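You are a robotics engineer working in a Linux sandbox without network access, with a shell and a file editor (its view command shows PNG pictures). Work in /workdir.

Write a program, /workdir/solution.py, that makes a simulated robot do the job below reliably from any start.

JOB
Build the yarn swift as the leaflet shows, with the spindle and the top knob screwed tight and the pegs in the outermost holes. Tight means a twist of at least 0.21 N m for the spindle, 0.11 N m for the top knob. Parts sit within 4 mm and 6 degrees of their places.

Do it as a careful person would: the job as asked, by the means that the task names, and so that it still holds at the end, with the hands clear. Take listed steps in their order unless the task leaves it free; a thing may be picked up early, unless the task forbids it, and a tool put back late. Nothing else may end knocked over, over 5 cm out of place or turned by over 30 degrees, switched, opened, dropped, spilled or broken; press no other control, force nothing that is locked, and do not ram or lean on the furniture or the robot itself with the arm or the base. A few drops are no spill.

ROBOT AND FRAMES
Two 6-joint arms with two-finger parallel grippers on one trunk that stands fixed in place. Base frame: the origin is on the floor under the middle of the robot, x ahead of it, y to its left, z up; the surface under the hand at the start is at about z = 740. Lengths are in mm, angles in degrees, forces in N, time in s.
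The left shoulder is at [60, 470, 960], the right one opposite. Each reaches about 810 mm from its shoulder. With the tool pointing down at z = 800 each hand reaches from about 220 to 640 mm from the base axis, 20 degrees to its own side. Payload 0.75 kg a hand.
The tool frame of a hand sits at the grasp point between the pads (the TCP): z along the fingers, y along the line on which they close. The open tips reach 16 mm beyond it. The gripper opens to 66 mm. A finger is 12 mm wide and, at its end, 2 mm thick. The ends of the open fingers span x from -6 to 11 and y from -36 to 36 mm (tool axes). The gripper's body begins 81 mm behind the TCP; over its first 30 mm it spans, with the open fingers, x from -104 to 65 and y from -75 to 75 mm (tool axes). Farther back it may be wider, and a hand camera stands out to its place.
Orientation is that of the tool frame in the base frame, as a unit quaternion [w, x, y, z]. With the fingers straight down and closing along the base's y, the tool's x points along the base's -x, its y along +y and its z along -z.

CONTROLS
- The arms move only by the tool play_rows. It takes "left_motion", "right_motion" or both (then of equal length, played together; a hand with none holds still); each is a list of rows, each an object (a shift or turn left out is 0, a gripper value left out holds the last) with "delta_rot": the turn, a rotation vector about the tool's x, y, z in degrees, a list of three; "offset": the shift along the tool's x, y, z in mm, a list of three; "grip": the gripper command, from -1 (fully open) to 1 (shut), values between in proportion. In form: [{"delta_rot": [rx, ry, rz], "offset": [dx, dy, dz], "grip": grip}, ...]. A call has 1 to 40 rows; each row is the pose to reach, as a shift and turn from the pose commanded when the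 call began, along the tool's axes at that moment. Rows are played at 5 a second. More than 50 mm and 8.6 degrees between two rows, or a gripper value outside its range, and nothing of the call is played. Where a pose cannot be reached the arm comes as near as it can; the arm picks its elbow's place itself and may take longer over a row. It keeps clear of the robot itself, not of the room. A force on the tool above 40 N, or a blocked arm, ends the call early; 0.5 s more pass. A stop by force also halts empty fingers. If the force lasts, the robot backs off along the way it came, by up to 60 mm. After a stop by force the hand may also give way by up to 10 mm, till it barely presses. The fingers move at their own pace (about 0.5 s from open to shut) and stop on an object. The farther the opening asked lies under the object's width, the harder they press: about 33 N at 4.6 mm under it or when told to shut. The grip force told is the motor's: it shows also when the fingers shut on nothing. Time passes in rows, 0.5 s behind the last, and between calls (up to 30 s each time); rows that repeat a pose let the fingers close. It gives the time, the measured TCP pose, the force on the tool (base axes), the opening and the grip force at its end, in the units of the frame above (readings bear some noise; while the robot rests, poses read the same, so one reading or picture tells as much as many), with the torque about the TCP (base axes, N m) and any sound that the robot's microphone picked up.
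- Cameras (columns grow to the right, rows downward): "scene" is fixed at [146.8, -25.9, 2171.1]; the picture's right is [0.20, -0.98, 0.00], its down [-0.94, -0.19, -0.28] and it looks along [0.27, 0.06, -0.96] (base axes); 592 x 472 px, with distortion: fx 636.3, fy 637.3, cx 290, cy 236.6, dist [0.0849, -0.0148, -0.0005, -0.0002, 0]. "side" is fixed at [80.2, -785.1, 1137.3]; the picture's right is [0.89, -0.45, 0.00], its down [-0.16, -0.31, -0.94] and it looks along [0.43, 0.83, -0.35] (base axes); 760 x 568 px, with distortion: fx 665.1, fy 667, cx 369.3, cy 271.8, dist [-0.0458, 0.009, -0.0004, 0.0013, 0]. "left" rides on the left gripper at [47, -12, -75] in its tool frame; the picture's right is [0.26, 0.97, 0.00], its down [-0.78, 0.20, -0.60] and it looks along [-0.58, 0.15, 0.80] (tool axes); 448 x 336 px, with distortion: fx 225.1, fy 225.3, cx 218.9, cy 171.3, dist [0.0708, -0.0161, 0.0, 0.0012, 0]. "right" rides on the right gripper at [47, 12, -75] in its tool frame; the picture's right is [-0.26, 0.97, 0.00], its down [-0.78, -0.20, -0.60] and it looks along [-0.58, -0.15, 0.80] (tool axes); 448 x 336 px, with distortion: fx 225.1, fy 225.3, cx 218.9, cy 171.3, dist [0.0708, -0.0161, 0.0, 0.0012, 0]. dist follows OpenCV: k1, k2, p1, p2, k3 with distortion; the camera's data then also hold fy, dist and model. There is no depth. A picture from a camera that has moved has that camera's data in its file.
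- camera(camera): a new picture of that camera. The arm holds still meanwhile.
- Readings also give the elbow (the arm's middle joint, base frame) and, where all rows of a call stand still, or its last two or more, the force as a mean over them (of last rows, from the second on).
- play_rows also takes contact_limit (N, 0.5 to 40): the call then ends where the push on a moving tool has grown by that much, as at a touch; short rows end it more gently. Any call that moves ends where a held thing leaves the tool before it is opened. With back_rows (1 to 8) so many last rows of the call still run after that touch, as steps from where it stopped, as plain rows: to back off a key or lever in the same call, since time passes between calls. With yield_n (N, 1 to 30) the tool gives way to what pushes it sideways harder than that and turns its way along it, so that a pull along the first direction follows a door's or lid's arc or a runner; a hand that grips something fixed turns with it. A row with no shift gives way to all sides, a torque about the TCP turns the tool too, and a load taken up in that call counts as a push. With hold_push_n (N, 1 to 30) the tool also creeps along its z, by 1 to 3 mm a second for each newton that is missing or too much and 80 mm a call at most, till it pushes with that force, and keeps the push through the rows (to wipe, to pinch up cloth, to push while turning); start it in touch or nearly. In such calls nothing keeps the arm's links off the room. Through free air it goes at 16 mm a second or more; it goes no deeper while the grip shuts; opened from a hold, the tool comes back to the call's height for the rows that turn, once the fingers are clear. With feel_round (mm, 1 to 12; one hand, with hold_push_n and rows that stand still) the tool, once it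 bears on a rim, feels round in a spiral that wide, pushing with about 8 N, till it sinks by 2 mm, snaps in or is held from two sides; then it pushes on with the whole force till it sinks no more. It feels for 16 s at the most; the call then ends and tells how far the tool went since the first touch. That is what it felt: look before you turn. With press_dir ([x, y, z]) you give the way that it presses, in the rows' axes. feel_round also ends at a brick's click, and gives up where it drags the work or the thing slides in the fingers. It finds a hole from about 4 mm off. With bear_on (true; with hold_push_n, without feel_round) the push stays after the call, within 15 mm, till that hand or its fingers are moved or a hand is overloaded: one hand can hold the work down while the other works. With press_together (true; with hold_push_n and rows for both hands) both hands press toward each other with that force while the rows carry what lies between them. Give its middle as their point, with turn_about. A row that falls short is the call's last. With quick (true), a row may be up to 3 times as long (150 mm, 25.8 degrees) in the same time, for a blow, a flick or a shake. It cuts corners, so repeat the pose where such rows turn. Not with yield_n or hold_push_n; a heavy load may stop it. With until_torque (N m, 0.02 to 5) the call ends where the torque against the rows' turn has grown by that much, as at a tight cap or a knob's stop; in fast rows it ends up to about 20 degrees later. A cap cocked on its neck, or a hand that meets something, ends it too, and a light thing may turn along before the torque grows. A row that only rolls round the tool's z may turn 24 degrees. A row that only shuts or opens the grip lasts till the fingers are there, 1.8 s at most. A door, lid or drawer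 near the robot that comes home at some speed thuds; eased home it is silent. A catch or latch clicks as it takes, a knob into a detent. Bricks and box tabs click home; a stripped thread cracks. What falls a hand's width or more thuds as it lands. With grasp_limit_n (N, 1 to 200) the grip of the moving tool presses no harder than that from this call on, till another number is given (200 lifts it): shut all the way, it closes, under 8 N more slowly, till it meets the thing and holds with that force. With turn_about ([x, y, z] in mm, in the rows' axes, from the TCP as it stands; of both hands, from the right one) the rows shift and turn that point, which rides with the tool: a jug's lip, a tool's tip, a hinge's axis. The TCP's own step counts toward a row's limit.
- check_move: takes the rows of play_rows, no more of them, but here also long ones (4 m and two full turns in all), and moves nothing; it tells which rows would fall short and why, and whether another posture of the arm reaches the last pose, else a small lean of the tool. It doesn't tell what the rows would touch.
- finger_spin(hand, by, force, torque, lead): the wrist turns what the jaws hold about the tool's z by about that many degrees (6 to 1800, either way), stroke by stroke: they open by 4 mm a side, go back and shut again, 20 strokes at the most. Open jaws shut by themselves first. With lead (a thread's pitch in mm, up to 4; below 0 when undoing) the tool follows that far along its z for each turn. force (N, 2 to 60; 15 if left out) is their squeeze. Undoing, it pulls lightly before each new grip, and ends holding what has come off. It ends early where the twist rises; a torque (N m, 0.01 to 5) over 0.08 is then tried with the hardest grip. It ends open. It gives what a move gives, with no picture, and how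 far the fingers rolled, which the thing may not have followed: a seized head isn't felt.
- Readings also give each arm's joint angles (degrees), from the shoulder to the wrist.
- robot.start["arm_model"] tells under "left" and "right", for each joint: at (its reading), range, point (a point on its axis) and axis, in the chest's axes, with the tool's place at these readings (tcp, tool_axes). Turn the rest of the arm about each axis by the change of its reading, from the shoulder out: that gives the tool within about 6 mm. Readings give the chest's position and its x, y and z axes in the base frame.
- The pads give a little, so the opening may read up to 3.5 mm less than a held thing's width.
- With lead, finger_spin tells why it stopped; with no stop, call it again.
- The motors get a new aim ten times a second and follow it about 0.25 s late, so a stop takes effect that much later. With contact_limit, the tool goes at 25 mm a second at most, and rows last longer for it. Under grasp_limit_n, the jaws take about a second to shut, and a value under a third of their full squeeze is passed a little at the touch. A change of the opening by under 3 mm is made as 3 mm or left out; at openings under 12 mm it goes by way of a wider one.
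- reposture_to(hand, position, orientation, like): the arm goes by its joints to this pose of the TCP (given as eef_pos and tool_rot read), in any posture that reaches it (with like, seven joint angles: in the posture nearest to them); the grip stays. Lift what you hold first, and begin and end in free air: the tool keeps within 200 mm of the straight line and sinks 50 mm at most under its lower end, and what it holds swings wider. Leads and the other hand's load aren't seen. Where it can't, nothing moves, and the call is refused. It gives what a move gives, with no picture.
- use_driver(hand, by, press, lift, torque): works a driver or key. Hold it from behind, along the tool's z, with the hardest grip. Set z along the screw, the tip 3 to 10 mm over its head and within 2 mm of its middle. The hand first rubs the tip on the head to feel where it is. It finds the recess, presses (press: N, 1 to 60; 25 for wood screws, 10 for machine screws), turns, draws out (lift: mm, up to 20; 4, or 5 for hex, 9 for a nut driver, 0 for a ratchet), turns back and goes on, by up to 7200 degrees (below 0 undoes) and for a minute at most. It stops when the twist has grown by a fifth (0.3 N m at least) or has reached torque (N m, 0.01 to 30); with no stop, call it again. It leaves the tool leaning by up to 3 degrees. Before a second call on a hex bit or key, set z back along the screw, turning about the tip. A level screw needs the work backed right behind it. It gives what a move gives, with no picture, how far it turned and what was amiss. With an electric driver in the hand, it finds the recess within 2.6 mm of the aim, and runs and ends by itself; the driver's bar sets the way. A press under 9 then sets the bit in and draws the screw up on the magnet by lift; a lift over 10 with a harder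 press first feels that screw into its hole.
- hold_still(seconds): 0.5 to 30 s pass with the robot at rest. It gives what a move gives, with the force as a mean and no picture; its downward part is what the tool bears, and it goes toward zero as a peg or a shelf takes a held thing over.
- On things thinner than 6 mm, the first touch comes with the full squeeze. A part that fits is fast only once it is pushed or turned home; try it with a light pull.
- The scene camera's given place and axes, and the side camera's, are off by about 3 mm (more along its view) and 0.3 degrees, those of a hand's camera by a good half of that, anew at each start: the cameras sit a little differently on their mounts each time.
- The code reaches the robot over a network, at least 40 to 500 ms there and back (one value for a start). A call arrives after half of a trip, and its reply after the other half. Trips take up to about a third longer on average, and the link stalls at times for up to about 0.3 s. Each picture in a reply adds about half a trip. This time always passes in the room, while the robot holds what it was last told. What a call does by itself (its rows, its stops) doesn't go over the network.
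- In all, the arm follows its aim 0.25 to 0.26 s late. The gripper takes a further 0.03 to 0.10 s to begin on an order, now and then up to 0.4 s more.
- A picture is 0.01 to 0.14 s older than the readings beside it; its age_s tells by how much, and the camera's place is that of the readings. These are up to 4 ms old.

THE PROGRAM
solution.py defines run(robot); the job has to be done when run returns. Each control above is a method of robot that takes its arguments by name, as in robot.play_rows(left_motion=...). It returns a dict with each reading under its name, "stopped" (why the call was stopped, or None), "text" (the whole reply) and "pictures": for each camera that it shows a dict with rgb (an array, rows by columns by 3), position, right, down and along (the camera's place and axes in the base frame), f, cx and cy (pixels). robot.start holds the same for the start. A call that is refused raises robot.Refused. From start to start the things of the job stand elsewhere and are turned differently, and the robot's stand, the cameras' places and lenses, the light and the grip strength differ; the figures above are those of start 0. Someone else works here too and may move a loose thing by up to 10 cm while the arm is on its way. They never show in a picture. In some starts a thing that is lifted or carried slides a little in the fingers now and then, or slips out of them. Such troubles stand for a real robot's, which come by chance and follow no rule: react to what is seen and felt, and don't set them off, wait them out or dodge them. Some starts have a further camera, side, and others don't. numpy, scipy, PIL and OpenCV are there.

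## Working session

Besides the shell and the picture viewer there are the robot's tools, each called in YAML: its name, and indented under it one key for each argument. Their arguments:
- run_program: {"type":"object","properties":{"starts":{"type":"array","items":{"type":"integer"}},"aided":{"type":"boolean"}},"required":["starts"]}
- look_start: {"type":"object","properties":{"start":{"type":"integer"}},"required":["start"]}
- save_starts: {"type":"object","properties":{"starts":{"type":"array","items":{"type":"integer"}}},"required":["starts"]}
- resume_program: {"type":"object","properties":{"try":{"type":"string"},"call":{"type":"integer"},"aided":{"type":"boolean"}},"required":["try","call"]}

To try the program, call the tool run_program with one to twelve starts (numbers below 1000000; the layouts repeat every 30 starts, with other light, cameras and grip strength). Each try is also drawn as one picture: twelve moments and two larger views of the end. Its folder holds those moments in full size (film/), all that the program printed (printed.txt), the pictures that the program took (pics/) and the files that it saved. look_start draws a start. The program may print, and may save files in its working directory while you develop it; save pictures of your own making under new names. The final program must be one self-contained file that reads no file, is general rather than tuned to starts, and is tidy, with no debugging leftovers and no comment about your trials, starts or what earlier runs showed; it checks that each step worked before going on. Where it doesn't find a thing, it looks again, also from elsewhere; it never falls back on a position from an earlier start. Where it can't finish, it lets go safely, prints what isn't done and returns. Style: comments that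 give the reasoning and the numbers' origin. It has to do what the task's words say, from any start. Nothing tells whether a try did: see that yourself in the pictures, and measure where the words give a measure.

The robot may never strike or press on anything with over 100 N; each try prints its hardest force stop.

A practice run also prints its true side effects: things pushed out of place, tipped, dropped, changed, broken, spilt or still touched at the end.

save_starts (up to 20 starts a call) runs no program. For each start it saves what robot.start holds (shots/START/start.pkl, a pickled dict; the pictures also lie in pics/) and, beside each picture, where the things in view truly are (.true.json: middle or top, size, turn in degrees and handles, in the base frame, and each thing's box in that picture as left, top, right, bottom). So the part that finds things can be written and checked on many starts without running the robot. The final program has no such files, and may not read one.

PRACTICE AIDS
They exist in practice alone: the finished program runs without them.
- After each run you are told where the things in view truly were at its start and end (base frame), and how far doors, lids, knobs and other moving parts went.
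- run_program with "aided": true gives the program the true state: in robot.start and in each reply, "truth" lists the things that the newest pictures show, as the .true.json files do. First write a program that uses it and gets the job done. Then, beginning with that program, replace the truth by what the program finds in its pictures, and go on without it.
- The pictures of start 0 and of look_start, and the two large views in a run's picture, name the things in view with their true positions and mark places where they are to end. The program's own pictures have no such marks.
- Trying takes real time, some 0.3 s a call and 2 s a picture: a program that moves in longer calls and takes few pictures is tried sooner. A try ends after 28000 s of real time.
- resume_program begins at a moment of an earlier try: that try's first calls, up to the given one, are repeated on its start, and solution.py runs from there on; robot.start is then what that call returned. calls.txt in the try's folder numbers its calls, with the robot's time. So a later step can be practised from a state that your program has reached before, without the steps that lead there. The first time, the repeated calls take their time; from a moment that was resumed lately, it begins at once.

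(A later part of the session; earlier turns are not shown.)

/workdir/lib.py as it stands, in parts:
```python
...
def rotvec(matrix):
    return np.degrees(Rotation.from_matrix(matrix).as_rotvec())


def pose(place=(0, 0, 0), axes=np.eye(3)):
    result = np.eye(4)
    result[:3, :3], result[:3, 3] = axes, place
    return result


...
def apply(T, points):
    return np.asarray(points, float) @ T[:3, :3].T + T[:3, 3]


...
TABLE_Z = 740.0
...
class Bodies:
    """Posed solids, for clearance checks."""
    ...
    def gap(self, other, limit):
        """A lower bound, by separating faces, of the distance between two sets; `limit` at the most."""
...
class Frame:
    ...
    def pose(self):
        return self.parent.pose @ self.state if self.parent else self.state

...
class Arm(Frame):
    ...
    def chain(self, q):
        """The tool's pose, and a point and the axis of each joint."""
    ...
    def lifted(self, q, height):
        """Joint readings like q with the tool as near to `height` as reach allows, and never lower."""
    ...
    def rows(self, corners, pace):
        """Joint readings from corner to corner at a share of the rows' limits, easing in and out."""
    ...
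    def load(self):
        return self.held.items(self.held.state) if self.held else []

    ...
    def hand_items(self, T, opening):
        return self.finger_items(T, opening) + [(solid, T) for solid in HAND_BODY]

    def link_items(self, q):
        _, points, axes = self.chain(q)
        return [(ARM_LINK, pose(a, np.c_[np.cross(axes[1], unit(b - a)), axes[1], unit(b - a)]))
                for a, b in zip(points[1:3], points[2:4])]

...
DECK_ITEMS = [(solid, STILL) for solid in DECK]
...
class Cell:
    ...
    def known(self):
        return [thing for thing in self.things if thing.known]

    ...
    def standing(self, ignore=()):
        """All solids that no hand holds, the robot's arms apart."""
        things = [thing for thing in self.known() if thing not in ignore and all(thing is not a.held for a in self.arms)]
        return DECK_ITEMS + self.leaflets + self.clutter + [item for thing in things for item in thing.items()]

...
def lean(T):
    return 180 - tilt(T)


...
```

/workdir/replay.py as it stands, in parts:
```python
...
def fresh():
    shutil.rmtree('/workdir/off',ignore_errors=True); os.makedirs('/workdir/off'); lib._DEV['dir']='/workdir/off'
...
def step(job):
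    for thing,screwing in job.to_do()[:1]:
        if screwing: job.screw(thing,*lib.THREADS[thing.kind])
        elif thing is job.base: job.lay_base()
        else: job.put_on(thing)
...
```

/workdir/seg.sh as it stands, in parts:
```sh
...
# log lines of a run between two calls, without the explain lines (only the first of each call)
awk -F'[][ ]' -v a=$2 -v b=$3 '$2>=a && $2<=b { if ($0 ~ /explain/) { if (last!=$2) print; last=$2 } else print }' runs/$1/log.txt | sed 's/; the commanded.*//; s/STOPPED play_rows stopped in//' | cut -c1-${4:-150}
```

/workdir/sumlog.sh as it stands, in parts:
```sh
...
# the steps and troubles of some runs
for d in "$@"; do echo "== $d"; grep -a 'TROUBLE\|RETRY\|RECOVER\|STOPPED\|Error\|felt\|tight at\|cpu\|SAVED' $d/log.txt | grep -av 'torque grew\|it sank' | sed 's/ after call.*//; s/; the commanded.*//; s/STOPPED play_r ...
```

```bash
cd /workdir && cat src/h_hands.py && cat replay.py
```

```text
# ---------------------------------------------------------------- taking up and setting down

# By how many degrees a part may pivot in the jaws from one picture to the next, where that is less than
# for a bar: a small one has no lever, and a peg hangs from its head.
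PIVOT = {"washer": 0, "spacer": 0, "knob": 0, "peg": 0.5}


class Hands(Table):
    """Taking parts up and setting them down."""
    reserved = []                          # the floor that the swift needs

    def spots(self, thing, near, besides):
        """Free resting poses for a part, the roomiest of those near a place first, and no two much alike."""
        floor = Floor(self, self.standing([thing]) + self.reserved + list(besides))
        places = np.array([(x, y, TABLE_Z) for x in np.arange(self.low[0], self.high[0], 15)
                           for y in np.arange(self.low[1], self.high[1], 15)])
        rest, period = ATTITUDES[thing.kind][0]
        yaws = np.arange(0, period, 15 if thing.kind in BARS else 30)
        room = np.array([floor.room(places, footprint(thing.items(spin(yaw) @ rest))) for yaw in yaws])
        cost = (1 - np.minimum(room, 45) / 45) ** 2 + np.linalg.norm((places - near)[:, :2], axis=1) / 400
        cost[room < 15] = np.inf
        while cost.min() < np.inf:
            k, i = np.unravel_index(cost.argmin(), cost.shape)
            yield cost[k, i], pose(places[i]) @ spin(yaws[k]) @ rest
            cost[k, np.linalg.norm(places - places[i], axis=1) < 50] = np.inf

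    def relay(self, start, goal, limit=np.inf, besides=()):
        """The best stance on the table by way of which a part gets to its goal, if it costs under `limit`."""
        best, near = (limit, None), (start.at[:3, 3] + goal.at[:3, 3]) / 2
        for n, (cost, at) in enumerate(self.spots(start.thing, near, besides)):
            if cost >= best[0] or n > (60 if best[1] or limit < np.inf else 400):
                break
            stance = Stance(self, start.thing, at, besides=besides)
            cost += goal.link(stance, best[0] - cost)[0]
            if cost < best[0]:
                best = min(best, (cost + start.link(stance, best[0] - cost)[0], stance), key=first)
        return best[1]

    def sight(self, arm, thing, least=0.4):
        """Measure a resting part from where the hand is; at `least` that share of its outline has to show."""
        guesses = []
        if thing.parent:
            thing.root.doubt([2, 2, 0, 0, 0, 1])
            if thing.kind == "peg":
                guesses = self.leanings(thing)
                for way in np.eye(6)[3:5] if thing.touched else ():
                    thing.loosen(2 * way, apply(thing.state, UP * 11))
        else:
            thing.lay(thing.pose, 5)
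            # From far, a peg's ends look alike, and of the spindle little shows but its grip.
            turns = {"peg": [180], "spindle": [180, *range(12, 360, 12)]}.get(thing.kind, [])
            middle = apply(thing.pose, [0, 0, 29.6]) if thing.kind == "spindle" else thing.centre
            guesses = [{thing: nudge(thing.pose, np.r_[0, 0, 0, UP * turn], middle)} for turn in turns]
        view, before = self.view(arm.side), thing.centre
        if self.explain(view, [[thing]], guesses, 16, 0.75) >= least:
            LOG("sight", thing.kind, thing.centre - before)
            return
        if thing.parent is self.part["peg block"] and thing.parent.support < 0.5:
            self.lose(thing.parent)
        elif not thing.seated:
            self.lose(thing)
            if self.find_near(view, thing, 25):        # it may have rolled or toppled
                return
            thing.missed_at.append(before)
        raise Trouble("the %s is not as it was" % thing.kind)

    def tell_apart(self):
        """From far the spacer and the knob are both black discs: see which of them fits one in a close picture."""
        spacer, knob = self.part["spacer"], self.part["knob"]
        stance = min((Stance(self, thing, thing.pose) for thing in (spacer, knob)), key=Stance.ease)
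        key = stance.link(stance)[1]
        if not key:
            raise Trouble("no hand reaches the spacer or the knob")
        self.park(self.other(key[0]))
        self.travel(key[0], backed(stance.hold(key)[1] @ stance.grip(key).tool, 50), FULL_OPENING)
        view, saved = self.view(key[0].side), self.belief.save()
        far = (knob if stance.thing is spacer else spacer).pose
        # The spacer's smooth rim and its bore are the stricter test: on the knob, under half of them fit.
        for here, there in ((spacer, knob), (knob, spacer)):
            here.lay(stance.at, 5)
            there.lay(far, 5)
            if self.explain(view, [[here]], search=16) > 0.62:
                return
            self.belief.restore(saved)
        self.tried[stance.thing, key[0], id(stance.grip(key))] += 3
        raise Trouble("the spacer and the knob are not told apart")

    def set_jaws(self, arm, opening):
        self.expect_free(self.call("play_rows", **{arm.side + "_motion": [{"grip": grip_for(opening)}]}))

    def between_jaws(self, arm):
        """Whether the opening fits the grip: the pads give by up to 3.5 mm, and a bar held aslant is wider."""
        return -4.5 < arm.opening - arm.grip.width < (7 if arm.grip.rough else 2)

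    def shut_on(self, arm, thing, grip):
        arm.grip = grip
        self.set_jaws(arm, 0)
        LOG("shut", thing.kind, arm.opening, grip.width)
        if not self.between_jaws(arm):
            raise Trouble("the %s is not between the jaws" % thing.kind)

    def clasp(self, arm, thing, grip):
        """Shut the jaws on a part, which centres it and, unless it jams aslant, squares it with the pads."""
        self.shut_on(arm, thing, grip)
        held = inverse(arm.pose) @ thing.pose
        if not grip.rough or arm.opening < grip.width + 1:
            across = held[:3, 1] if thing.kind in BARS else unit(np.cross(held[:3, 2], np.cross([0, 1, 0], held[:3, 2])))
            held = nudge(held, np.r_[0, 0, 0, np.degrees(np.cross(across, [0, np.sign(across[1]), 0]))], BITE)
            held[1, 3] = 0
        arm.origin = thing.parent, thing.state
        arm.tool.attach(arm, arm.pose, np.zeros(6))
        thing.attach(arm.tool, arm.pose @ held, np.array([0.5, 0.5, 0.5, 1, 0.5, 1]) * (1 + 3 * grip.rough))
        arm.held, thing.seated = thing, False
        arm.lag_cov[1:3, 0, 0] += 0.3 ** 2
        # One picture tells no depth; but while the part still rests, its height is known and the rest follows.
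        _, along, pivot = self.slips(arm)
        thing.loosen(1.5 * along, BITE)
        thing.loosen(pivot * min(1, PIVOT.get(thing.kind, 1)), BITE)
        self.explain(self.view(arm.side), [[thing]])
        LOG("clasp", apply(thing.state, thing.mid) - apply(held, thing.mid), rotvec(thing.state[:3, :3] @ held[:3, :3].T))

    def slips(self, arm):
        """The motions that the pads leave a held part, in the tool's axes: down, across that, and pivoting."""
        x, _, z = unit(-arm.pose[2, :3] * [1, 0, 1])
        return np.array([[x, 0, z, 0, 0, 0], [z, 0, -x, 0, 0, 0], [0, 0, 0, 0, 1, 0]])

    def check_load(self, arm, *groups, guesses=(), search=0):
        """Measure the held part and what it is to meet. Its weight may slide it down and pivot a long one."""
        thing = arm.held
        if not self.between_jaws(arm):
            raise Trouble("the %s has left the jaws" % thing.kind)
        down, along, pivot = self.slips(arm)
        thing.doubt([0.2] * 6)
        thing.loosen(2 * down, BITE)
        thing.loosen(pivot * PIVOT.get(thing.kind, 1.5), BITE)
        slides = [5 * down, 10 * down, -5 * down] + [angle * pivot for angle in (7, -7, 14, -14, 22, -22)]
        slides += [mm * along for mm in (5, -5, 10, -10)]
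        slides = [{thing: nudge(thing.state, slide, BITE)} for slide in slides]
        before = thing.state
        if not self.explain(self.view(arm.side), [*groups, [thing]], [*guesses, *slides], search):
            raise Trouble("the %s or its place is not seen as expected" % thing.kind)
        LOG("in hand", apply(thing.state, thing.mid) - apply(before, thing.mid), rotvec(thing.state[:3, :3] @ before[:3, :3].T))

    def as_planned(self, thing, planned):
        """A part's pose as it is now known, turned like the one that a move was planned for."""
        at = matched(thing, thing.pose, planned)
        if apart(at, planned)[0] > 25 or apart(at, planned)[1] > 15:
            raise Trouble("the %s lies otherwise than was planned for" % thing.kind)
        return at

    def reach_for(self, arm, thing, turned, grip):
        """Bring the open jaws round a part, looking twice on the way in."""
        def aim():
            return self.as_planned(thing, turned) @ grip.tool

        self.tried[thing, arm, id(grip)] += not thing.seated
        self.park(self.other(arm))
        self.travel(arm, backed(aim(), 60), grip.opening)
        self.sight(arm, thing, 0.6)            # what was mistaken from far may still fit by half
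        self.glide(arm, backed(aim(), 25))
        self.sight(arm, thing)
        thing.touched = True
        self.glide(arm, aim(), 8, 1.0)

    def pick(self, stance, key):
        arm, thing, turned = key[0], stance.thing, stance.hold(key)[1]
        self.reach_for(arm, thing, turned, stance.grip(key))
        thing.state = thing.state @ inverse(thing.pose) @ self.as_planned(thing, turned)
        self.clasp(arm, thing, stance.grip(key))
        self.glide(arm, raised(arm.pose, stance.rise), 10)
        self.check_load(arm)

    def carry(self, arm, T, height):
        """The tool's pose that has the held part `height` above T."""
        return raised(T, height) @ inverse(arm.held.state)

    def miss(self, arm, T):
        return (arm.pose @ arm.held.state)[:3, 3] - T[:3, 3]

    def release(self, arm, parent, T, sigma):
        thing = arm.held
        self.set_jaws(arm, arm.opening + 9)
        arm.held = None
        thing.attach(parent, T, sigma)
        self.withdraw(arm, backed(arm.pose, 45))

    def set_down(self, arm, goal, look=True):
        thing = arm.held
        self.travel(arm, self.carry(arm, goal, 40))
        if look:
            with contextlib.suppress(Trouble):     # seen or not, it is safest on the table
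                self.check_load(arm)
        self.glide(arm, self.carry(arm, goal, 6), 10, 1.5)
        self.glide(arm, self.carry(arm, goal, -2.5), 3, free=False)
        LOG("down", self.miss(arm, goal))
        self.release(arm, None, goal, [2, 2, 0.05, 0.02, 0.02, 1.5])
        self.sight(arm, thing)

    def turned_to_suit(self, arm, at, held):
        """The like of `at` to which the hand most easily brings its part, if that lies in it at `held`; or None."""
        stance = Stance(self, arm.held, at)
        tools = [(T @ inverse(held), T) for T in stance.copies]
        cost, T = min(((stance.slant(tool) + stance.strain(arm, tool, arm.opening + 9), T) for tool, T in tools), key=first)
        return T if cost < np.inf else None

    def put_back(self, arm):
        """Set the held part down on the table: where it came from or, if the hand no longer reaches there, elsewhere."""
        thing, (parent, state) = arm.held, arm.origin
        spots = [at for _, at in itertools.islice(self.spots(thing, arm.place, ()), 100)]
        on_end = [pose([*apply(at, thing.mid)[:2], TABLE_Z]) for at in spots if thing.kind == "peg"]
        # A part that has pivoted too far is set down as it was gripped: the table pivots it back.
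        for held, at in itertools.product((thing.state, inverse(arm.grip.tool)), [state] * (not parent) + spots + on_end):
            goal = self.turned_to_suit(arm, at, held)
            if goal is not None:
                thing.state = held
                return self.set_down(arm, goal, False)
        raise Trouble("there is nowhere to put the %s down" % thing.kind)

    def resting_stance(self, thing):
        """A part where it is. One that is on the swift has to be lifted off the spindle."""
        on_swift = thing.parent and thing.root is self.base
        return Stance(self, thing, thing.pose, max(40, on_swift and TABLE_Z + ROD_TOP + 15 - thing.place[2] or 0))

    def shift(self, start, stance):
        key = start.link(stance)[1]
        LOG("shift", start.thing.kind, key[0].side, lean(start.hold(key)[1] @ start.grip(key).tool), start.grip(key)[1:], stance.at[:3, 3])
        self.pick(start, key)
        self.set_down(key[0], stance.hold(key)[1])

    def drag_plan(self, bar):
        """The best way to slide a bar sideways to where it can be gripped: the hand, its pose on the bar, the bar's end."""
        here, top, options = Stance(self, bar, bar.pose), bar.solids[2].corners[:, 2].max(), []
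        for distance in (20, -20, 30, -30, 45, -45):
            there = Stance(self, bar, bar.pose @ pose([0, distance, 0]))
            room = min(Bodies(bar.items(between(bar.pose, there.at, share))).gap(here.obstacles, 20) for share in (0.5, 1, 1.1))
            price = there.ease() + 1 - room / 20 if room > 5 else np.inf
            for arm, yaw, pitch in itertools.product(self.arms, (90, -90), LEANS[:5]) if price < np.inf else ():
                # The tips' lowest edge goes on the middle hole, whose rim it hooks.
                tool = tool_pose([0, 0, top], yaw, pitch) @ pose([-PAD_X - TIP_HALF * np.sign(pitch), 0, -TIP_Z])
                cost = sum(here.slant(T @ tool) + here.strain(arm, T @ tool, 0) for T in (bar.pose, there.at))
                options.append((price + cost, arm, tool, distance))
        cost, *plan = min(options, key=first, default=(np.inf,))
        return plan if cost < np.inf else None

    def free_bar(self, bar):
        """If the jaws can't straddle a bar, as along the deck's edge, draw it out with the shut fingertips on its top."""
        plan = bar.kind in BARS and not bar.parent and self.resting_stance(bar).ease() == np.inf and self.drag_plan(bar)
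        if plan:
            arm, tool, distance = plan
            LOG("drag", bar.kind, arm.side, lean(tool), distance)
            self.park(self.other(arm))
            self.set_jaws(arm, 0)
            planned = bar.pose
            self.travel(arm, raised(planned @ tool, 40))
            self.sight(arm, bar)
            at = self.as_planned(bar, planned)
            self.glide(arm, raised(at @ tool, 3), 10, 1.5)
            self.glide(arm, at @ tool, 2, free=False)
            self.press(arm, 7)
            start, end = arm.place, at @ pose([0, distance, 0]) @ tool
            self.expect_free(self.follow(arm, [arm.pressing(q, 7) for q in self.line(arm, end, 4)], free=False))
            LOG("dragged", arm.place - start)
            bar.lay(pose((arm.place - start) * [1, 1, 0]) @ bar.pose, 5)
            self.press(arm, 0)
            self.withdraw(arm, raised(arm.pose, 40))
            self.sight(arm, bar)

    def loose(self):
        return [t for t in self.known() if not t.parent and not t.seated and t.kind in BITES]

    @contextlib.contextmanager
    def without(self, things):
        """Plan as if some known things were gone."""
        for thing in things:
            thing.known = False
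        yield
        for thing in things:
            thing.known = True

    def make_room(self, thing, goal):
        """Move one or two loose parts off a spot by way of which another can get to its goal; false if there is none."""
        others = sorted((t for t in self.loose() if t is not thing), key=lambda t: t.reach)
        for gone in itertools.chain(itertools.combinations(others, 1), itertools.combinations(others, 2)):
            with self.without(gone):
                spot = self.relay(self.resting_stance(thing), goal)
            starts = [self.resting_stance(other) for other in gone if spot]
            asides = [self.relay(start, start, besides=thing.items(spot.at)) for start in starts]
            if asides and all(asides):
                self.shift(starts[0], asides[0])
                return True
        return False

    def fetch(self, goal):
        """Get a part into a hand, in a grip that suits its goal; returns the arm and the goal as it is then turned."""
        thing = goal.thing
        for _ in range(6):
            start = self.resting_stance(thing)
            cost, key = start.link(goal)
            stance = self.relay(start, goal, cost - 1.5) if start.effort(goal) < cost else None
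            LOG("fetch", thing.kind, cost, key and (key[0].side, lean(start.hold(key)[1] @ start.grip(key).tool), start.grip(key)[1:]))
            if stance:
                self.shift(start, stance)
            elif key:
                self.pick(start, key)
                return key[0], goal.hold(key)[1]
            elif not self.make_room(thing, goal):
                break
        raise Trouble("no hand can take the %s to its place" % thing.kind)


"""Offline: feed a run's recorded replies to the current lib. usage: replay.py rundir [statefile [first call of the record]]"""
import sys,pickle,os,shutil,lib,re
def records(d):
    f=open(d+'/calls.pkl','rb'); out=[]
    while True:
        try: out.append(pickle.load(f))
        except EOFError: return out
class Replay:
    Refused=RuntimeError
    def __init__(s,d):
        r=records(d); s.start,s.calls,s.i=r[0],r[1:],0
        s.first=int(re.findall(r'^\[(\d+) ',open(d+'/log.txt').read(),re.M)[-1])-len(s.calls)
    def __getattr__(s,name):
        def f(**kw):
            if s.i>=len(s.calls): raise SystemExit('end of record')
            n,k,r=s.calls[s.i]; s.i+=1; lib._DEV['calls']+=1; lib._DEV['n']=0; lib._DEV['clock']=r.get('clock',lib._DEV['clock'])
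            if n!=name or k.get('camera')!=kw.get('camera'): raise SystemExit('diverged at %d: %s vs %s'%(lib._DEV['calls'],n,name))
            return r
        return f
def fresh():
    shutil.rmtree('/workdir/off',ignore_errors=True); os.makedirs('/workdir/off'); lib._DEV['dir']='/workdir/off'
def load(d,state):
    """The job as it was saved, with a robot that replays from there."""
    R=Replay(d); job=lib.LOAD(R,d+'/'+state,lib.Job); R.i=lib._DEV['calls']-R.first
    return job
def step(job):
    for thing,screwing in job.to_do()[:1]:
        if screwing: job.screw(thing,*lib.THREADS[thing.kind])
        elif thing is job.base: job.lay_base()
        else: job.put_on(thing)
class Hit(BaseException): pass
def state_before(d,call):
    import glob
    c=[(int(f.rsplit('_',1)[1][:-4]),os.path.basename(f)) for f in glob.glob(d+'/state_*.pkl')]
    return max(x for x in c if x[0]<call)[1]
def at(d,call):
    """Replay to the explain at a call; returns job, view, groups, guesses."""
    d='/workdir/runs/'+d; job=load(d,state_before(d,call)); old=lib.Table.explain
    def hook(self,view,groups,guesses=(),*a,**k):
        if lib._DEV['calls']==call: raise Hit(job,view,groups,guesses)
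        return old(self,view,groups,guesses,*a,**k)
    lib.Table.explain=hook
    try:
        try: step(job)
        except lib.Trouble as t: job.recover()
        job.work()
    except Hit as h: return h.args
    finally: lib.Table.explain=old
def zoom(view,things,screens,px,half=30,scale=8):
    import numpy as np,cv2
    x0,y0=(np.round(px)-half).astype(int)
    im=((view.rgb[...,::-1]/255.)**.75*255).astype(np.uint8)
    im=cv2.warpAffine(im,np.array([[scale,0,-x0*scale],[0,scale,-y0*scale]],float),(2*half*scale,)*2,flags=cv2.INTER_CUBIC)
    o=lib.Outline(view,things,screens); e,w=o.measure(view,3)
    for p,n,r,w in zip(o.pixels,o.normals,e,w):
        q=(p-[x0,y0])*scale
        cv2.circle(im,tuple(np.round(q).astype(int)),2,(0,255,0) if w>.3 else (255,0,255),-1)
        if w>.3: cv2.line(im,tuple(np.round(q).astype(int)),tuple(np.round(q+n*r*scale).astype(int)),(0,0,255),1)
    return im
def snap(f):
    """A snapshot of snap.py under the current lib: job, view, groups, guesses, args, kwargs."""
    import numpy as np
    job=lib.LOAD(None,f,lib.Job); s=job.snap; v=s['view']
    v.colour=v.rgb.astype(np.float32); v.grey,v.likely=v.colour.mean(2),lib.classify(v.rgb)
    for t in job.things: t.solids=lib.SHAPES[t.kind]; t.__dict__.setdefault('touched',False); t.__dict__.setdefault('missed_at',[])
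    for a in job.arms:
        for k,t in a.fingers.items(): t.solids=lib.FINGERS[k]
    return job,v,s['groups'],s['guesses'],s['a'],s['k']
if __name__=='__main__':
    fresh()
    if len(sys.argv)>2:
        job=load(sys.argv[1],sys.argv[2])
        try: step(job)
        except lib.Trouble as t: lib.LOG('TROUBLE',t); job.recover()
        job.work()
    else: lib.run(Replay(sys.argv[1]))
```

```bash
cd /workdir && cat src/d_arm.py && grep -n "DECK" src/*.py
```

```text
# ---------------------------------------------------------------- arms

class Trouble(Exception):
    """A step did not come out as planned."""


JOINTS = [0, 1, 3, 4, 5, 6]           # of the seven readings; the third is a dummy
# Narrower than the joints' ranges: room for the lag, and away from the stretched elbow and straight wrist.
JOINT_LOW = np.array([-150, -80, 26, -130, 9, -165])
JOINT_HIGH = np.array([150, 68.7, 160, 130, 120, 165])
STIFFNESS = np.array([5, 5, 5, 1, 1, 0.18])       # N m a degree, from force readings against the lag
FULL_OPENING = 66.0
ROW_MM, ROW_DEGREES = 42, 7.6          # a little under the limits between two rows


def read_pose(reply, side):
    w, x, y, z = reply[side + "_tool_rot"]
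    return pose(reply[side + "_eef_pos"], Rotation.from_quat([x, y, z, w]).as_matrix())


class Arm(Frame):
    """An arm as its readings and commands have it, and, as a frame, where its tool truly is.

    The two differ by errors that the filter learns from the hand camera: six joint zeros (the tool is
    said to be 2 to 6 degrees off), the shoulder's place and tilt, two link lengths and three joints' sag.
    """
    ERRORS = [1.5, 0.7, 0.7, 3.5, 2.0, 3.5] + [3.0] * 3 + [0.15] * 2 + [1.0] * 2 + [0.1, 0.2, 0.4]

    def __init__(self, belief, start, side):
        super().__init__(belief, None, np.zeros(len(self.ERRORS)), self.ERRORS)
        model = start["arm_model"][side]
        points = np.array(model["point"]) + start["chest position"]
        self.side, self.shoulder, self.sense = side, points[1], round(model["axis"][0][2])
        upper = points[3] - points[1]
        self.lengths = norm(upper), norm(points[5] - points[3]), norm(np.subtract(model["tcp"], model["point"][5]))
        self.crank = math.degrees(math.atan2(upper @ np.cross(model["axis"][1], UP), upper[2])) - model["at"][1]
        self.read(start)
        self.command = read_pose(start, side)
        # A joint comes to rest short of its command by an offset (sag) and, against its way, by a dead
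        # band (friction). These first values, from small steps to and fro, are refined after each move.
        self.lag = np.array([[0, -0.3, 0.1, -0.1, -0.2, 0], [0.28, 0.68, 0.42, 0.17, 0.15, 0.3]]).T
        self.lag_cov = np.tile(np.diag([0.5 ** 2, 0.06 ** 2]), (6, 1, 1))
        # The tool trembles a little about the modelled pose; each picture has its own share of that.
        self.tool = Frame(belief, self, np.eye(4), np.zeros(6))
        self.mount = inverse(self.command) @ camera_pose(start["pictures"][side])
        self.camera = Frame(belief, self.tool, self.mount, [1.7] * 3 + [0.25] * 3)
        self.fingers = {s: Thing(belief, "finger", FINGERS[s]) for s in FINGERS}
        self.held = self.grip = self.origin = None
        self.parked, self.pictures = False, 1

    def read(self, reply):
        self.joints = np.array(reply[self.side + "_joint angles"])[JOINTS]
        self.opening = reply[self.side + "_grip_width"]

    def chain(self, q):
        """The tool's pose, and a point and the axis of each joint."""
        turn = rot(UP * self.sense * q[0])
        upper, fore = turn @ rot([0, q[1] + self.crank, 0]), turn @ rot([0, q[1] + q[2], 0])
        roll = fore @ rot(UP * self.sense * q[3])
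        axes = roll @ rot([0, q[4], 0]) @ rot(UP * self.sense * q[5])
        elbow = self.shoulder + upper[:, 2] * self.lengths[0]
        wrist = elbow + fore[:, 2] * self.lengths[1]
        return (pose(wrist + axes[:, 2] * self.lengths[2], axes),
                np.array([self.shoulder, self.shoulder, elbow, wrist, wrist, wrist]),
                np.array([UP * self.sense, turn[:, 1], turn[:, 1], fore[:, 2] * self.sense, roll[:, 1],
                          axes[:, 2] * self.sense]))

    def solve(self, T):
        """The joint angles of `chain` for a pose, elbow up, or None where it is out of reach."""
        upper, fore, hand = self.lengths
        wrist = T[:3, 3] - hand * T[:3, 2] - self.shoulder
        span = norm(wrist)
        if not 50 < span < upper + fore:
            return None
        slope = math.degrees(math.acos(wrist[2] / span))
        first, second = (math.degrees(math.acos((a * a + span * span - b * b) / (2 * a * span)))
                         for a, b in ((upper, fore), (fore, upper)))
        M = (rot(UP * heading(wrist)) @ rot([0, slope + second, 0])).T @ T[:3, :3]
        return np.array([self.sense * heading(wrist), slope - first - self.crank, first + second + self.crank,
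                         self.sense * heading(M[:, 2]), tilt(M), self.sense * heading([-M[2, 0], M[2, 1]])])

    def truth(self, q):
        """The tool's true pose at joint readings q, and the twist that each of the arm's errors gives it."""
        T, points, axes = self.chain(q + self.state[:6])
        hinges = turns(axes, points)
        # Sag goes with the moment (N m) of about 10 N at the hand, which is most of the load.
        moments = (np.cross(T[:3, 3] - 100 * T[:3, 2] - points, -UP / 100) * axes).sum(1)
        basis = np.hstack([hinges, shifts(np.eye(3)), turns(np.eye(3)[:2], self.shoulder),
                           shifts(unit(np.diff(points[1:4], axis=0))), (hinges * moments)[:, [1, 2, 4]]])
        return nudge(T, basis[:, 6:] @ self.state[6:], np.zeros(3)), basis

    @property
    def pose(self):
        return self.truth(self.joints)[0]

    def twists(self):
        result = np.zeros((6, len(self.belief.cov)))
        result[:, self.slot] = self.truth(self.joints)[1]
        return result

    def correct(self, step):
        self.state = self.state + step

    def reach(self, T, spare=-3.0):
        """The joint readings that truly put the tool at T, or None if that is not `spare` degrees within range."""
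        aim = T
        for _ in range(2):
            q = self.solve(aim)
            if q is None:
                return None
            aim = aim @ inverse(self.truth(q - self.state[:6])[0]) @ T
        q = self.solve(aim)
        if q is None:
            return None
        q = q - self.state[:6]
        return q if ((q > JOINT_LOW + spare) & (q < JOINT_HIGH - spare)).all() else None

    def pressing(self, q, force):
        """Joint readings past q by as much as makes the soft joints press straight down with a force."""
        T, points, axes = self.chain(q)
        return q + (np.cross(T[:3, 3] - points, -UP * force / 1000) * axes).sum(1) / STIFFNESS

    def lifted(self, q, height):
        """Joint readings like q with the tool as near to `height` as reach allows, and never lower."""
        T = self.chain(q)[0]
        wrist = T[:3, 3] - self.lengths[2] * T[:3, 2] - self.shoulder
        goal = wrist + UP * max(0, height - T[2, 3])
        longest = max(norm(wrist), sum(self.lengths[:2]) - 25)
        goal[:2] *= min(1, math.sqrt(longest ** 2 - goal[2] ** 2) / norm(goal[:2]))
        return np.clip(self.solve(pose(goal - wrist) @ T), JOINT_LOW, JOINT_HIGH)

    def rows(self, corners, pace):
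        """Joint readings from corner to corner at a share of the rows' limits, easing in and out."""
        path = []
        for a, b in zip(corners, corners[1:]):
            poses = [self.chain(a + (b - a) * share)[0] for share in np.linspace(0, 1, 9)]
            mm, degrees = 8 * np.max([apart(A, B) for A, B in zip(poses, poses[1:])], 0)
            count = math.ceil(max(mm / ROW_MM, degrees / ROW_DEGREES) / pace)
            if count:
                speed = np.minimum(np.minimum(np.arange(count + 2), np.arange(count + 2)[::-1]) + 1, 3)
                path += [a + (b - a) * share for share in np.cumsum(speed) / speed.sum()]
        return path or [corners[-1]]

    def load(self):
        return self.held.items(self.held.state) if self.held else []

    def finger_items(self, T, opening):
        return [(solid, T @ pose([0, side * opening / 2, 0])) for side in FINGERS for solid in FINGERS[side]]

    def hand_items(self, T, opening):
        return self.finger_items(T, opening) + [(solid, T) for solid in HAND_BODY]

    def link_items(self, q):
        _, points, axes = self.chain(q)
        return [(ARM_LINK, pose(a, np.c_[np.cross(axes[1], unit(b - a)), axes[1], unit(b - a)]))
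                for a, b in zip(points[1:3], points[2:4])]

    def items(self):
        return self.hand_items(self.pose, self.opening) + self.link_items(self.joints)

    def commands(self, path):
        """Commanded poses for a path of joint readings, with the lag added, and each joint's last way."""
        way, last, poses = np.zeros(6), self.joints, []
        for q in path:
            way, last = np.where(np.abs(q - last) > 0.03, np.sign(q - last), way), q
            poses.append(self.chain(q + self.lag[:, 0] + self.lag[:, 1] * way)[0])
        return poses, way

    def learn_lag(self, way, travel):
        """Refine each joint's lag from a free move; its offset drifts as the posture changes."""
        commanded = self.solve(self.command)
        if commanded is None or np.abs(commanded - self.joints).max() > 6:
            return self.resync()
        self.lag_cov[:, 0, 0] += 0.05 ** 2 + (0.008 * travel) ** 2
        for i in np.nonzero(way)[0]:
            row = np.array([1, way[i]])
            gain = self.lag_cov[i] @ row / (row @ self.lag_cov[i] @ row + 0.15 ** 2)
            self.lag[i] += gain * (commanded[i] - self.joints[i] - row @ self.lag[i])
            self.lag_cov[i] -= np.outer(gain, row @ self.lag_cov[i])
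        self.lag[:, 1] = np.clip(self.lag[:, 1], 0.05, 1.5)

    def resync(self):
        """After a stop, the commanded pose is the measured one."""
        self.command = self.chain(self.joints)[0]
        self.lag_cov[:, 0, 0] += 0.5 ** 2


src/a_geometry.py:184:DECK = [box((-350, 181), (-610, 610), (780, 835), ROBOT, False)] + [
src/e_cell.py:4:DECK_ITEMS = [(solid, STILL) for solid in DECK]
src/e_cell.py:58:        items = DECK_ITEMS + self.leaflets
src/e_cell.py:94:        return DECK_ITEMS + self.leaflets + self.clutter + [item for thing in things for item in thing.items()]
```

```bash
cd /workdir && export OMP_NUM_THREADS=1 OPENBLAS_NUM_THREADS=1 && cat src/g_grips.py && cat > t43.py <<'E'
import replay,lib,numpy as np,sys
from lib import *
replay.fresh()
job=replay.load('/workdir/runs/036_start115','state_darkarm_291.pkl')
try: replay.step(job)
except lib.Trouble as t: print(t)
arm=job.right; th=arm.held
print('tool',arm.place,lean(arm.pose),'thing',th.centre,rotvec(th.pose[:3,:3]), 'ends',apply(th.pose,[[-195,0,9],[195,0,9]]))
obs=job.standing()+job.left.items()
names=['deck']*len(DECK_ITEMS)+['leaf']*len(job.leaflets)+['clutter']*len(job.clutter)+[t.kind for t in job.known() if t is not th for i in t.items()]+['left']*30
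def parts(q):
    T=arm.chain(q+arm.state[:6])[0]
    out=[]
    for n,items in (('hand',arm.hand_items(T,arm.opening)),('link',arm.link_items(q)[1:]),('load',[(s,T@at) for s,at in arm.load()])):
        B=Bodies(items); g=[(round(B.gap(Bodies([o]),40),1),nm) for o,nm in zip(obs,names)]
        out.append((n,min(g),round(B.low[:,2].min()-TABLE_Z,1)))
    return out
print(parts(arm.joints))
for h in (0,30,60,130,200):
    q=arm.lifted(arm.joints,TABLE_Z+100+h); print(h,q,arm.chain(q)[0][:3,3],parts(q))
q=arm.lifted(arm.joints,TABLE_Z+230)
for p in arm.rows([arm.joints,q],0.6): print(arm.chain(p)[0][:3,3],parts(p))
print(arm.joints)
E
python3 t43.py
```

```text
# ---------------------------------------------------------------- choosing grips

# Where each kind is gripped, the best way first: the point (x, z) on which the pads centre, the width there
# and the height of the underside there. Held off its middle, a bar pivots in the jaws under a push of 5 N;
# but the foot bar has to be, or the fingers would meet the base bar before the notches do.
BITES = {"base bar": [(0, 7, 44, 0), (-38, 13, 44, 0)], "foot bar": [(-38, 13, 44, 0), (-48, 13, 44, 0)],
         "dark arm": [(0, 5.5, 34, 0), (-30, 10, 34, 0), (-42, 10, 34, 0)],
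         "light arm": [(0, 14, 34, 8.5), (-33, 10, 34, 0), (-43, 10, 34, 0)],
         "spindle": [(0, 30, 29.5, 0), (0, 56, 7.7, 0)], "spacer": [(0, 11, 26, 0)], "washer": [(0, 4.5, 32, 0)],
         "knob": [(0, 18, 29.5, 0)], "peg": [(0, 109, 19, 0)]}
PAD_X, TIP_Z, TIP_HALF = 3.3, 16.0, 5.0        # the pad's middle line, the tip and half its width, tool axes
LEANS = (0, 12, -12, 24, -24, 34, -34, 45, -45, 52, -52)
MOST_LEAN = 57
GAZE = np.array([-0.59, 0, 0.8])       # the way that a hand camera looks, tool axes
BITE = np.array([PAD_X, 0, 8])         # about where a held part pivots
ROLL = 16                              # with more, the upper finger would miss a bar's edge
RELAY = 2.5                            # what a change of grip on the table costs; a 40 degree lean costs 1
FLOOR_CELL = 5.0

# The tool's pose in the part's frame, the part's width, the opening on the way in, and the grip's own cost.
# A rough grip serves only from one place on the table to another.
Grip = collections.namedtuple("Grip", "tool width opening cost rough")


def backed(T, distance):
    return T @ pose([0, 0, -distance])


def lean(T):
    return 180 - tilt(T)


@functools.lru_cache(None)
def grips(kind):
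    """The grips on a part. A round part may stand or lie, so it has them at every pitch.

    Far out or beside the robot's deck the jaws can't close level: a bar then has grips that are rolled
    about its length, and a lying round part shallow ones, with which the lower tip clears the table.
    """
    height = max(solid.corners[:, 2].max() for solid in SHAPES[kind])
    radius = np.inf if kind in BARS else max(solid.corners[:, 0].max() for solid in SHAPES[kind])
    pitches = LEANS if kind in BARS else sorted({wrap(a + turn) for a in LEANS for turn in (0, 90, 180, 270)})
    pitches = [*pitches, 19] if kind == "peg" else pitches
    part, result = Bodies([(solid, STILL) for solid in SHAPES[kind]]), []
    for (x, z, width, under), pitch in itertools.product(BITES[kind], pitches):
        sin, cos = abs(math.sin(math.radians(pitch))), abs(math.cos(math.radians(pitch)))
        # The tips pass the bite by up to 9 mm, but stay 2 mm off any face that the part may rest on.
        faces = [(z - under if abs(pitch) < 90 else height - z, cos, sin), (radius, sin, cos)]
        depth = min([9] + [(far - 2 - TIP_HALF * across) / along for far, along, across in faces if along > 0.5])
        # At these pitches the hand camera does not show a held peg's tip.
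        blind = kind == "peg" and (pitch > 19 or -36 < pitch < -15)
        ways = [(0, depth, 13, blind + 0.8 * ((x, z) != BITES[kind][0][:2]))]
        if x and abs(pitch) < 40:
            drop = (width / 2 + 7) * math.sin(math.radians(ROLL)) - 1
            ways += [(roll, min(depth, (z - 2 - TIP_HALF * sin) / cos) - drop / cos, 10, 1.2) for roll in (ROLL, -ROLL)]
        elif kind in ("spindle", "peg") and sin > 0.7:
            ways += [(0, 3, 10, blind + 0.8)]
        # On the thin washer, a leaning tip's lowest corner has to come up to the washer's middle.
        ahead = TIP_HALF * math.sin(math.radians(pitch)) * (kind == "washer")
        for roll, depth, spare, cost in ways:
            # The knob is turned as it is held, so it goes on the wrist's axis rather than the pad's middle.
            T = (pose([x + ahead, 0, z], rot([roll, 0, 0])) @ tool_pose([0, 0, 0], 0, pitch)
                 @ pose([0 if kind == "knob" and pitch == 0 else -PAD_X, 0, depth - TIP_Z]))
            hand = [(s, T @ pose([0, side * width / 2, 0])) for side in FINGERS for s in FINGERS[side]]
            if (depth + abs(ahead) > -0.5 and Bodies([(solid, T) for solid in HAND_BODY]).gap(part, 5) >= 5
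                    and (width > 10 or Bodies(hand).gap(Bodies([(SHAPES[kind][1], STILL)]), 2) >= 2)):
                rough = bool(roll or (x and kind in ("dark arm", "light arm")))
                result.append(Grip(T, width, width + spare, cost, rough))
    return result


def alike(thing, at):
    """Poses in which a part looks as it does at `at`; in the first two, the jaws of its grips close level."""
    if thing.kind in BARS:
        turns = (0, 180)
    elif abs(at[2, 2]) > 0.7:
        turns = sorted(range(0, 360, 15), key=lambda turn: turn % 180)
    else:
        turns = [heading(at[2]) + roll + half for roll in (0, 12, -12, 24, -24, 36, -36) for half in (0, 180)]
    return [at @ spin(turn) for turn in turns]


def matched(thing, at, model):
    """The pose, of those in which a part looks as it does at `at`, that is turned most like `model`."""
    M = at[:3, :3].T @ model[:3, :3]
    turn = heading([M[0, 0] + M[1, 1], M[1, 0] - M[0, 1]])
    return at @ spin(180 * round(turn / 180) if thing.kind in BARS else turn)


class Stance:
    """A part at one pose, and what it costs each hand to hold it there in each grip.

    The hand has to be able to `rise` from it; a `fine` stance, on the swift, asks for a better grip.
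    """

    def __init__(self, cell, thing, at, rise=40, fine=False, most_lean=MOST_LEAN, besides=()):
        self.cell, self.thing, self.at, self.rise = cell, thing, at, rise
        self.copies, self.rated, self.care = alike(thing, at), {}, 3 if fine else 1
        self.obstacles = Bodies(cell.standing([thing]) + list(besides))
        # The least lean gives a lower bound of the cost, which spares most of the work.
        tools = {i: min((T @ grip.tool for T in self.copies[:2]), key=lean) for i, grip in enumerate(grips(thing.kind))
                 if not (fine and grip.rough)}
        self.bounds = {(arm, i): self.slant(T) + grips(thing.kind)[i].cost / 2
                       for i, T in tools.items() for arm in cell.arms if lean(T) < most_lean}

    def slant(self, T):
        """The cost of a tool's lean; it is more where the hand camera then looks flat along the table."""
        gaze = math.degrees(math.acos(-T[2, :3] @ GAZE))
        return self.care * ((lean(T) / 40) ** 2 + (max(0, gaze - 62) / 25) ** 2)

    def grip(self, key):
        return grips(self.thing.kind)[key[1]]

    def hold(self, key):
        """The cost of a hand and grip (infinite if it won't do), and the part's pose as it is then turned."""
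        if key not in self.rated:
            arm, grip = key[0], self.grip(key)
            solved = [(arm.solve(T @ grip.tool), T) for T in self.copies if lean(T @ grip.tool) < MOST_LEAN]
            solved = [((abs(q[3]) + abs(q[5])) / 400 + self.slant(T @ grip.tool) + grip.cost / 2, T)
                      for q, T in solved if q is not None]
            best = (np.inf, None)
            for cost, T in sorted(solved, key=first):
                if cost < best[0]:
                    best = min(best, (cost + self.strain(arm, T @ grip.tool, grip.opening), T), key=first)
            # What has gone wrong once is less readily tried the same way again.
            self.rated[key] = (best[0] + 0.2 * self.cell.tried[self.thing, arm, id(grip)], best[1])
        return self.rated[key]

    def strain(self, arm, T, opening):
        """More near the joints' limits and near other things, at T and on the ways in and out."""
        joints = [arm.solve(aim) for aim in (T, raised(T, self.rise), backed(T, 60))]
        if any(q is None for q in joints):
            return np.inf
        joints = joints - arm.state[:6]
        spare, room = np.minimum(joints - JOINT_LOW, JOINT_HIGH - joints).min(), 12
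        if spare < 0 or Bodies(arm.hand_items(T, opening)).low[:, 2].min() < TABLE_Z + 0.5:
            return np.inf
        for q in joints:
            room = self.cell.room(arm, q, opening, [], self.obstacles, room, False)
            if room < 1:
                return np.inf
        # A nearly stretched arm follows small moves badly.
        stretch = self.care * max(0, 1 - (joints[0, 2] - JOINT_LOW[2]) / 30) ** 2
        return stretch + 1.5 * max(0, 1 - spare / 15) ** 2 + 2 * (1 - room / 12) ** 2

    def link(self, other, limit=np.inf):
        """The cheapest hand and grip that take the part from here to another stance: its cost and key."""
        best = (limit, None)
        for bound, key in sorted(((b + other.bounds[k], k) for k, b in self.bounds.items() if k in other.bounds), key=first):
            if bound < best[0] and self.hold(key)[0] + other.bounds[key] < best[0]:
                best = min(best, (self.hold(key)[0] + other.hold(key)[0], key), key=first)
        return best if best[1] else (np.inf, None)

    def ease(self):
        """The cost of the best hold here."""
        return self.link(self)[0] / 2

    def effort(self, other, limit=np.inf):
        """The cost of getting the part to another stance, directly or by setting it down once on the way."""
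        direct = self.link(other, limit)[0]
        # A peg would have to be laid down, and could roll away.
        if min(direct, limit) < RELAY or (self.thing.kind == "peg" and self.thing.parent):
            return direct
        return min(direct, RELAY + self.ease() + other.ease())


class Floor:
    """A map of the table that tells how far each place is from the nearest of some solids or from its edge."""

    def __init__(self, table, items, edge=0):
        self.low = table.low - 300
        free = np.zeros(np.int32((table.high + 300 - self.low) / FLOOR_CELL), np.uint8)
        (x0, y0), (x1, y1) = (self.cells(corner) for corner in (table.low - edge, table.high + edge))
        free[x0:x1, y0:y1] = 1
        for solid, T in items:
            cv2.fillConvexPoly(free, cv2.convexHull(self.cells(apply(T, solid.corners))[:, ::-1].copy()), 0)
        self.distance = cv2.distanceTransform(free, cv2.DIST_L2, 5) * FLOOR_CELL

    def cells(self, points):
        return np.round((points[..., :2] - self.low) / FLOOR_CELL).astype(np.int32)

    def room(self, places, outline):
        """For each place, the least distance of an outline's points when it is moved there."""
        i, j = np.moveaxis(self.cells(places[:, None, :2] + outline[:, :2]), -1, 0)
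        return self.distance[i.clip(0, self.distance.shape[0] - 1), j.clip(0, self.distance.shape[1] - 1)].min(1)


def footprint(items):
    """Points 12 mm apart round the shadow of some solids."""
    hull = cv2.convexHull(np.vstack([apply(T, s.corners)[:, :2] for s, T in items]).astype(np.float32))[:, 0]
    return np.vstack([np.linspace(a, b, int(norm(b - a) / 12) + 1, endpoint=False) for a, b in zip(hull, np.roll(hull, 1, 0))])


no clear way for the right hand
tool [ 218.71 -243.73  802.38] 15.844530724943667 thing [ 211.01 -206.73  780.15] [-4.54  7.41 94.9 ] ends [[ 228.53 -399.3   805.34]
 [ 193.5   -14.16  754.94]]
[('hand', (np.float64(6.4), 'deck'), np.float64(39.6)), ('link', (40, 'base bar'), np.float64(202.8)), ('load', (np.float64(-5.1), 'deck'), np.float64(2.4))]
0 [ 47.78   8.83 126.76  12.1   56.04 -53.95] [ 220.41 -241.4   840.  ] [('hand', (np.float64(6.1), 'deck'), np.float64(80.8)), ('link', (40, 'base bar'), np.float64(243.6)), ('load', (np.float64(-7.1), 'deck'), np.float64(44.0))]
30 [ 47.78   4.65 124.94  11.37  61.92 -52.53] [ 220.41 -241.4   870.  ] [('hand', (np.float64(25.6), 'deck'), np.float64(110.8)), ('link', (40, 'base bar'), np.float64(273.8)), ('load', (np.float64(-7.8), 'deck'), np.float64(74.2))]
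60 [ 47.78   1.02 122.55  10.82  67.83 -51.25] [ 220.41 -241.4   900.  ] [('hand', (40, 'base bar'), np.float64(140.7)), ('link', (40, 'base bar'), np.float64(304.5)), ('load', (np.float64(9.5), 'deck'), np.float64(104.5))]
130 [ 47.78  -5.14 114.84  10.13  81.47 -48.64] [ 220.41 -241.4   970.  ] [('hand', (40, 'base bar'), np.float64(210.6)), ('link', (40, 'base bar'), np.float64(378.3)), ('load', (40, 'base bar'), np.float64(174.8))]
200 [ 47.78  -8.11 104.31  10.05  94.76 -46.28] [ 220.41 -241.4  1040.  ] [('hand', (40, 'base bar'), np.float64(280.6)), ('link', (40, 'base bar'), np.float64(454.5)), ('load', (40, 'base bar'), np.float64(244.9))]
[ 221.37 -239.77  805.22] [('hand', (np.float64(7.4), 'deck'), np.float64(46.1)), ('link', (40, 'base bar'), np.float64(209.1)), ('load', (np.float64(-5.3), 'deck'), np.float64(9.3))]
[ 223.07 -236.92  818.55] [('hand', (np.float64(9.1), 'deck'), np.float64(59.4)), ('link', (40, 'base bar'), np.float64(222.1)), ('load', (np.float64(-4.1), 'deck'), np.float64(23.5))]
[ 225.05 -233.67  839.06] [('hand', (np.float64(11.1), 'deck'), np.float64(79.8)), ('link', (40, 'base bar'), np.float64(242.3)), ('load', (np.float64(-2.8), 'deck'), np.float64(44.9))]
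[ 226.3  -231.69  860.12] [('hand', (np.float64(20.2), 'deck'), np.float64(100.8)), ('link', (40, 'base bar'), np.float64(263.4)), ('load', (np.float64(-2.3), 'deck'), np.float64(66.5))]
[ 226.79 -230.99  881.63] [('hand', (40, 'base bar'), np.float64(122.3)), ('link', (40, 'base bar'), np.float64(285.3)), ('load', (np.float64(-2.5), 'deck'), np.float64(88.3))]
[ 226.47 -231.6   903.47] [('hand', (40, 'base bar'), np.float64(144.1)), ('link', (40, 'base bar'), np.float64(307.8)), ('load', (np.float64(15.1), 'deck'), np.float64(110.1))]
[ 225.32 -233.53  925.56] [('hand', (40, 'base bar'), np.float64(166.2)), ('link', (40, 'base bar'), np.float64(330.9)), ('load', (np.float64(36.8), 'deck'), np.float64(131.8))]
[ 223.31 -236.8   947.77] [('hand', (40, 'base bar'), np.float64(188.4)), ('link', (40, 'base bar'), np.float64(354.5)), ('load', (40, 'base bar'), np.float64(153.4))]
[ 221.48 -239.72  962.59] [('hand', (40, 'base bar'), np.float64(203.2)), ('link', (40, 'base bar'), np.float64(370.3)), ('load', (40, 'base bar'), np.float64(167.7))]
[ 220.41 -241.4   970.  ] [('hand', (40, 'base bar'), np.float64(210.6)), ('link', (40, 'base bar'), np.float64(378.3)), ('load', (40, 'base bar'), np.float64(174.8))]
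[ 47.78  15.42 128.26  13.5   48.15 -56.22]
```

```bash
cd /workdir && for d in runs/036_start*; do echo "== $d"; grep -a 'TROUBLE\|RETRY\|RECOVER\|STOPPED\|Error\|tight at\|cpu' $d/log.txt | grep -av 'torque grew\|it sank' | sed 's/ after call.*//; s/; the commanded.*//; s/STOPPED play_rows stopped in//' | uniq | cut -c1-150 | head -20; done
```

```text
== runs/036_start107
[199 403] tight at 5.2
[270 508] RETRY the washer does not go into its place
[279 517] RETRY the washer does not go into its place
[542 988] tight at 100.39
[670 1171] cpu 62.16
== runs/036_start108
[213 445] tight at 4.98
[266 539] RETRY the washer does not go into its place
[491 980] tight at 100.87
[663 1257] cpu 61.53
== runs/036_start110
[221 446] tight at 4.89
[272 522] RETRY the washer does not go into its place
[422 772] RETRY the washer does not go into its place
[435 785] RETRY the washer does not go into its place
[552 1045] tight at 100.61
[590 1118] RETRY the peg has caught on the rim of its hole
[603 1132] RETRY the peg has caught on the rim of its hole
[620 1150] RETRY the peg has caught on the rim of its hole
[688 1262] RETRY the peg or its place is not seen as expected
[744 1345] cpu 69.34
== runs/036_start111
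[126 241] RETRY the spindle does not go into its place
[231 499] tight at 5.86
[265 562] TROUBLE washer the washer lies otherwise than was planned for
[563 1151] tight at 101.2
[754 1464] cpu 63.67
== runs/036_start112
[179 297] RETRY the foot bar does not go into its place
[315 591] tight at 5.39
[391 720] RETRY the washer does not go into its place
[515 940] TROUBLE washer the washer is not as it was
[558 1011] RETRY the washer does not go into its place
[691 1291] tight at 100.95
[776 1425] RETRY the peg has caught on the rim of its hole
[902 1623] cpu 67.29
== runs/036_start113
[72 136] RETRY the foot bar does not go into its place
[102 178] TROUBLE spindle the spindle is not as it was
[109 195] TROUBLE spindle the spindle lies otherwise than was planned for
[116 208] TROUBLE spindle the spindle is not as it was
[123 224] TROUBLE spindle the spindle lies otherwise than was planned for
[227 469] tight at 4.62
[278 554] RETRY the washer does not go into its place
[325 630]  row 5 (left hand): the held thing left the tool
[325 630] TROUBLE dark arm a move was stopped: stopped in row 5 (left hand): the held thing left the tool
[533 1042] tight at 100.9
[604 1140] RETRY the peg has caught on the rim of its hole
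[732 1330] cpu 72.46
== runs/036_start114
[231 440] tight at 5.94
[511 925] tight at 101.16
[644 1115] RETRY the peg has caught on the rim of its hole
[715 1209] cpu 67.34
== runs/036_start115
[92 186] RETRY the foot bar does not go into its place
[138 264] RETRY the spindle does not go into its place
[151 283] RETRY the spindle does not go into its place
[233 510] tight at 5.19
[303 639] TROUBLE dark arm no clear way for the right hand
[303 639] RECOVER no clear way for the right hand
[303 639] TROUBLE dark arm no clear way for the right hand
[303 639] RECOVER no clear way for the right hand
[303 639] TROUBLE dark arm no clear way for the right hand
[303 639] RECOVER no clear way for the right hand
[303 639] TROUBLE dark arm no clear way for the right hand
[303 639] RECOVER no clear way for the right hand
[303 639] TROUBLE dark arm no clear way for the right hand
[303 639] RECOVER no clear way for the right hand
[303 639] TROUBLE dark arm no clear way for the right hand
[303 639] RECOVER no clear way for the right hand
[303 639] TROUBLE dark arm no clear way for the right hand
[303 639] RECOVER no clear way for the right hand
[303 639] TROUBLE dark arm no clear way for the right hand
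[303 639] RECOVER no clear way for the right hand
== runs/036_start118
[50 108] TROUBLE base bar the spacer is not as it was
[159 279] RETRY the spindle does not go into its place
[168 291] RETRY the spindle does not go into its place
[286 544] tight at 4.56
[575 1087] tight at 101.24
[712 1296] RETRY the peg has caught on the rim of its hole
[776 1406] cpu 85.71
== runs/036_start119
[215 510] tight at 5.35
[418 896] RETRY the washer does not go into its place
[427 909] RETRY the washer does not go into its place
[583 1303] tight at 100.58
[751 1626] cpu 61.73
```

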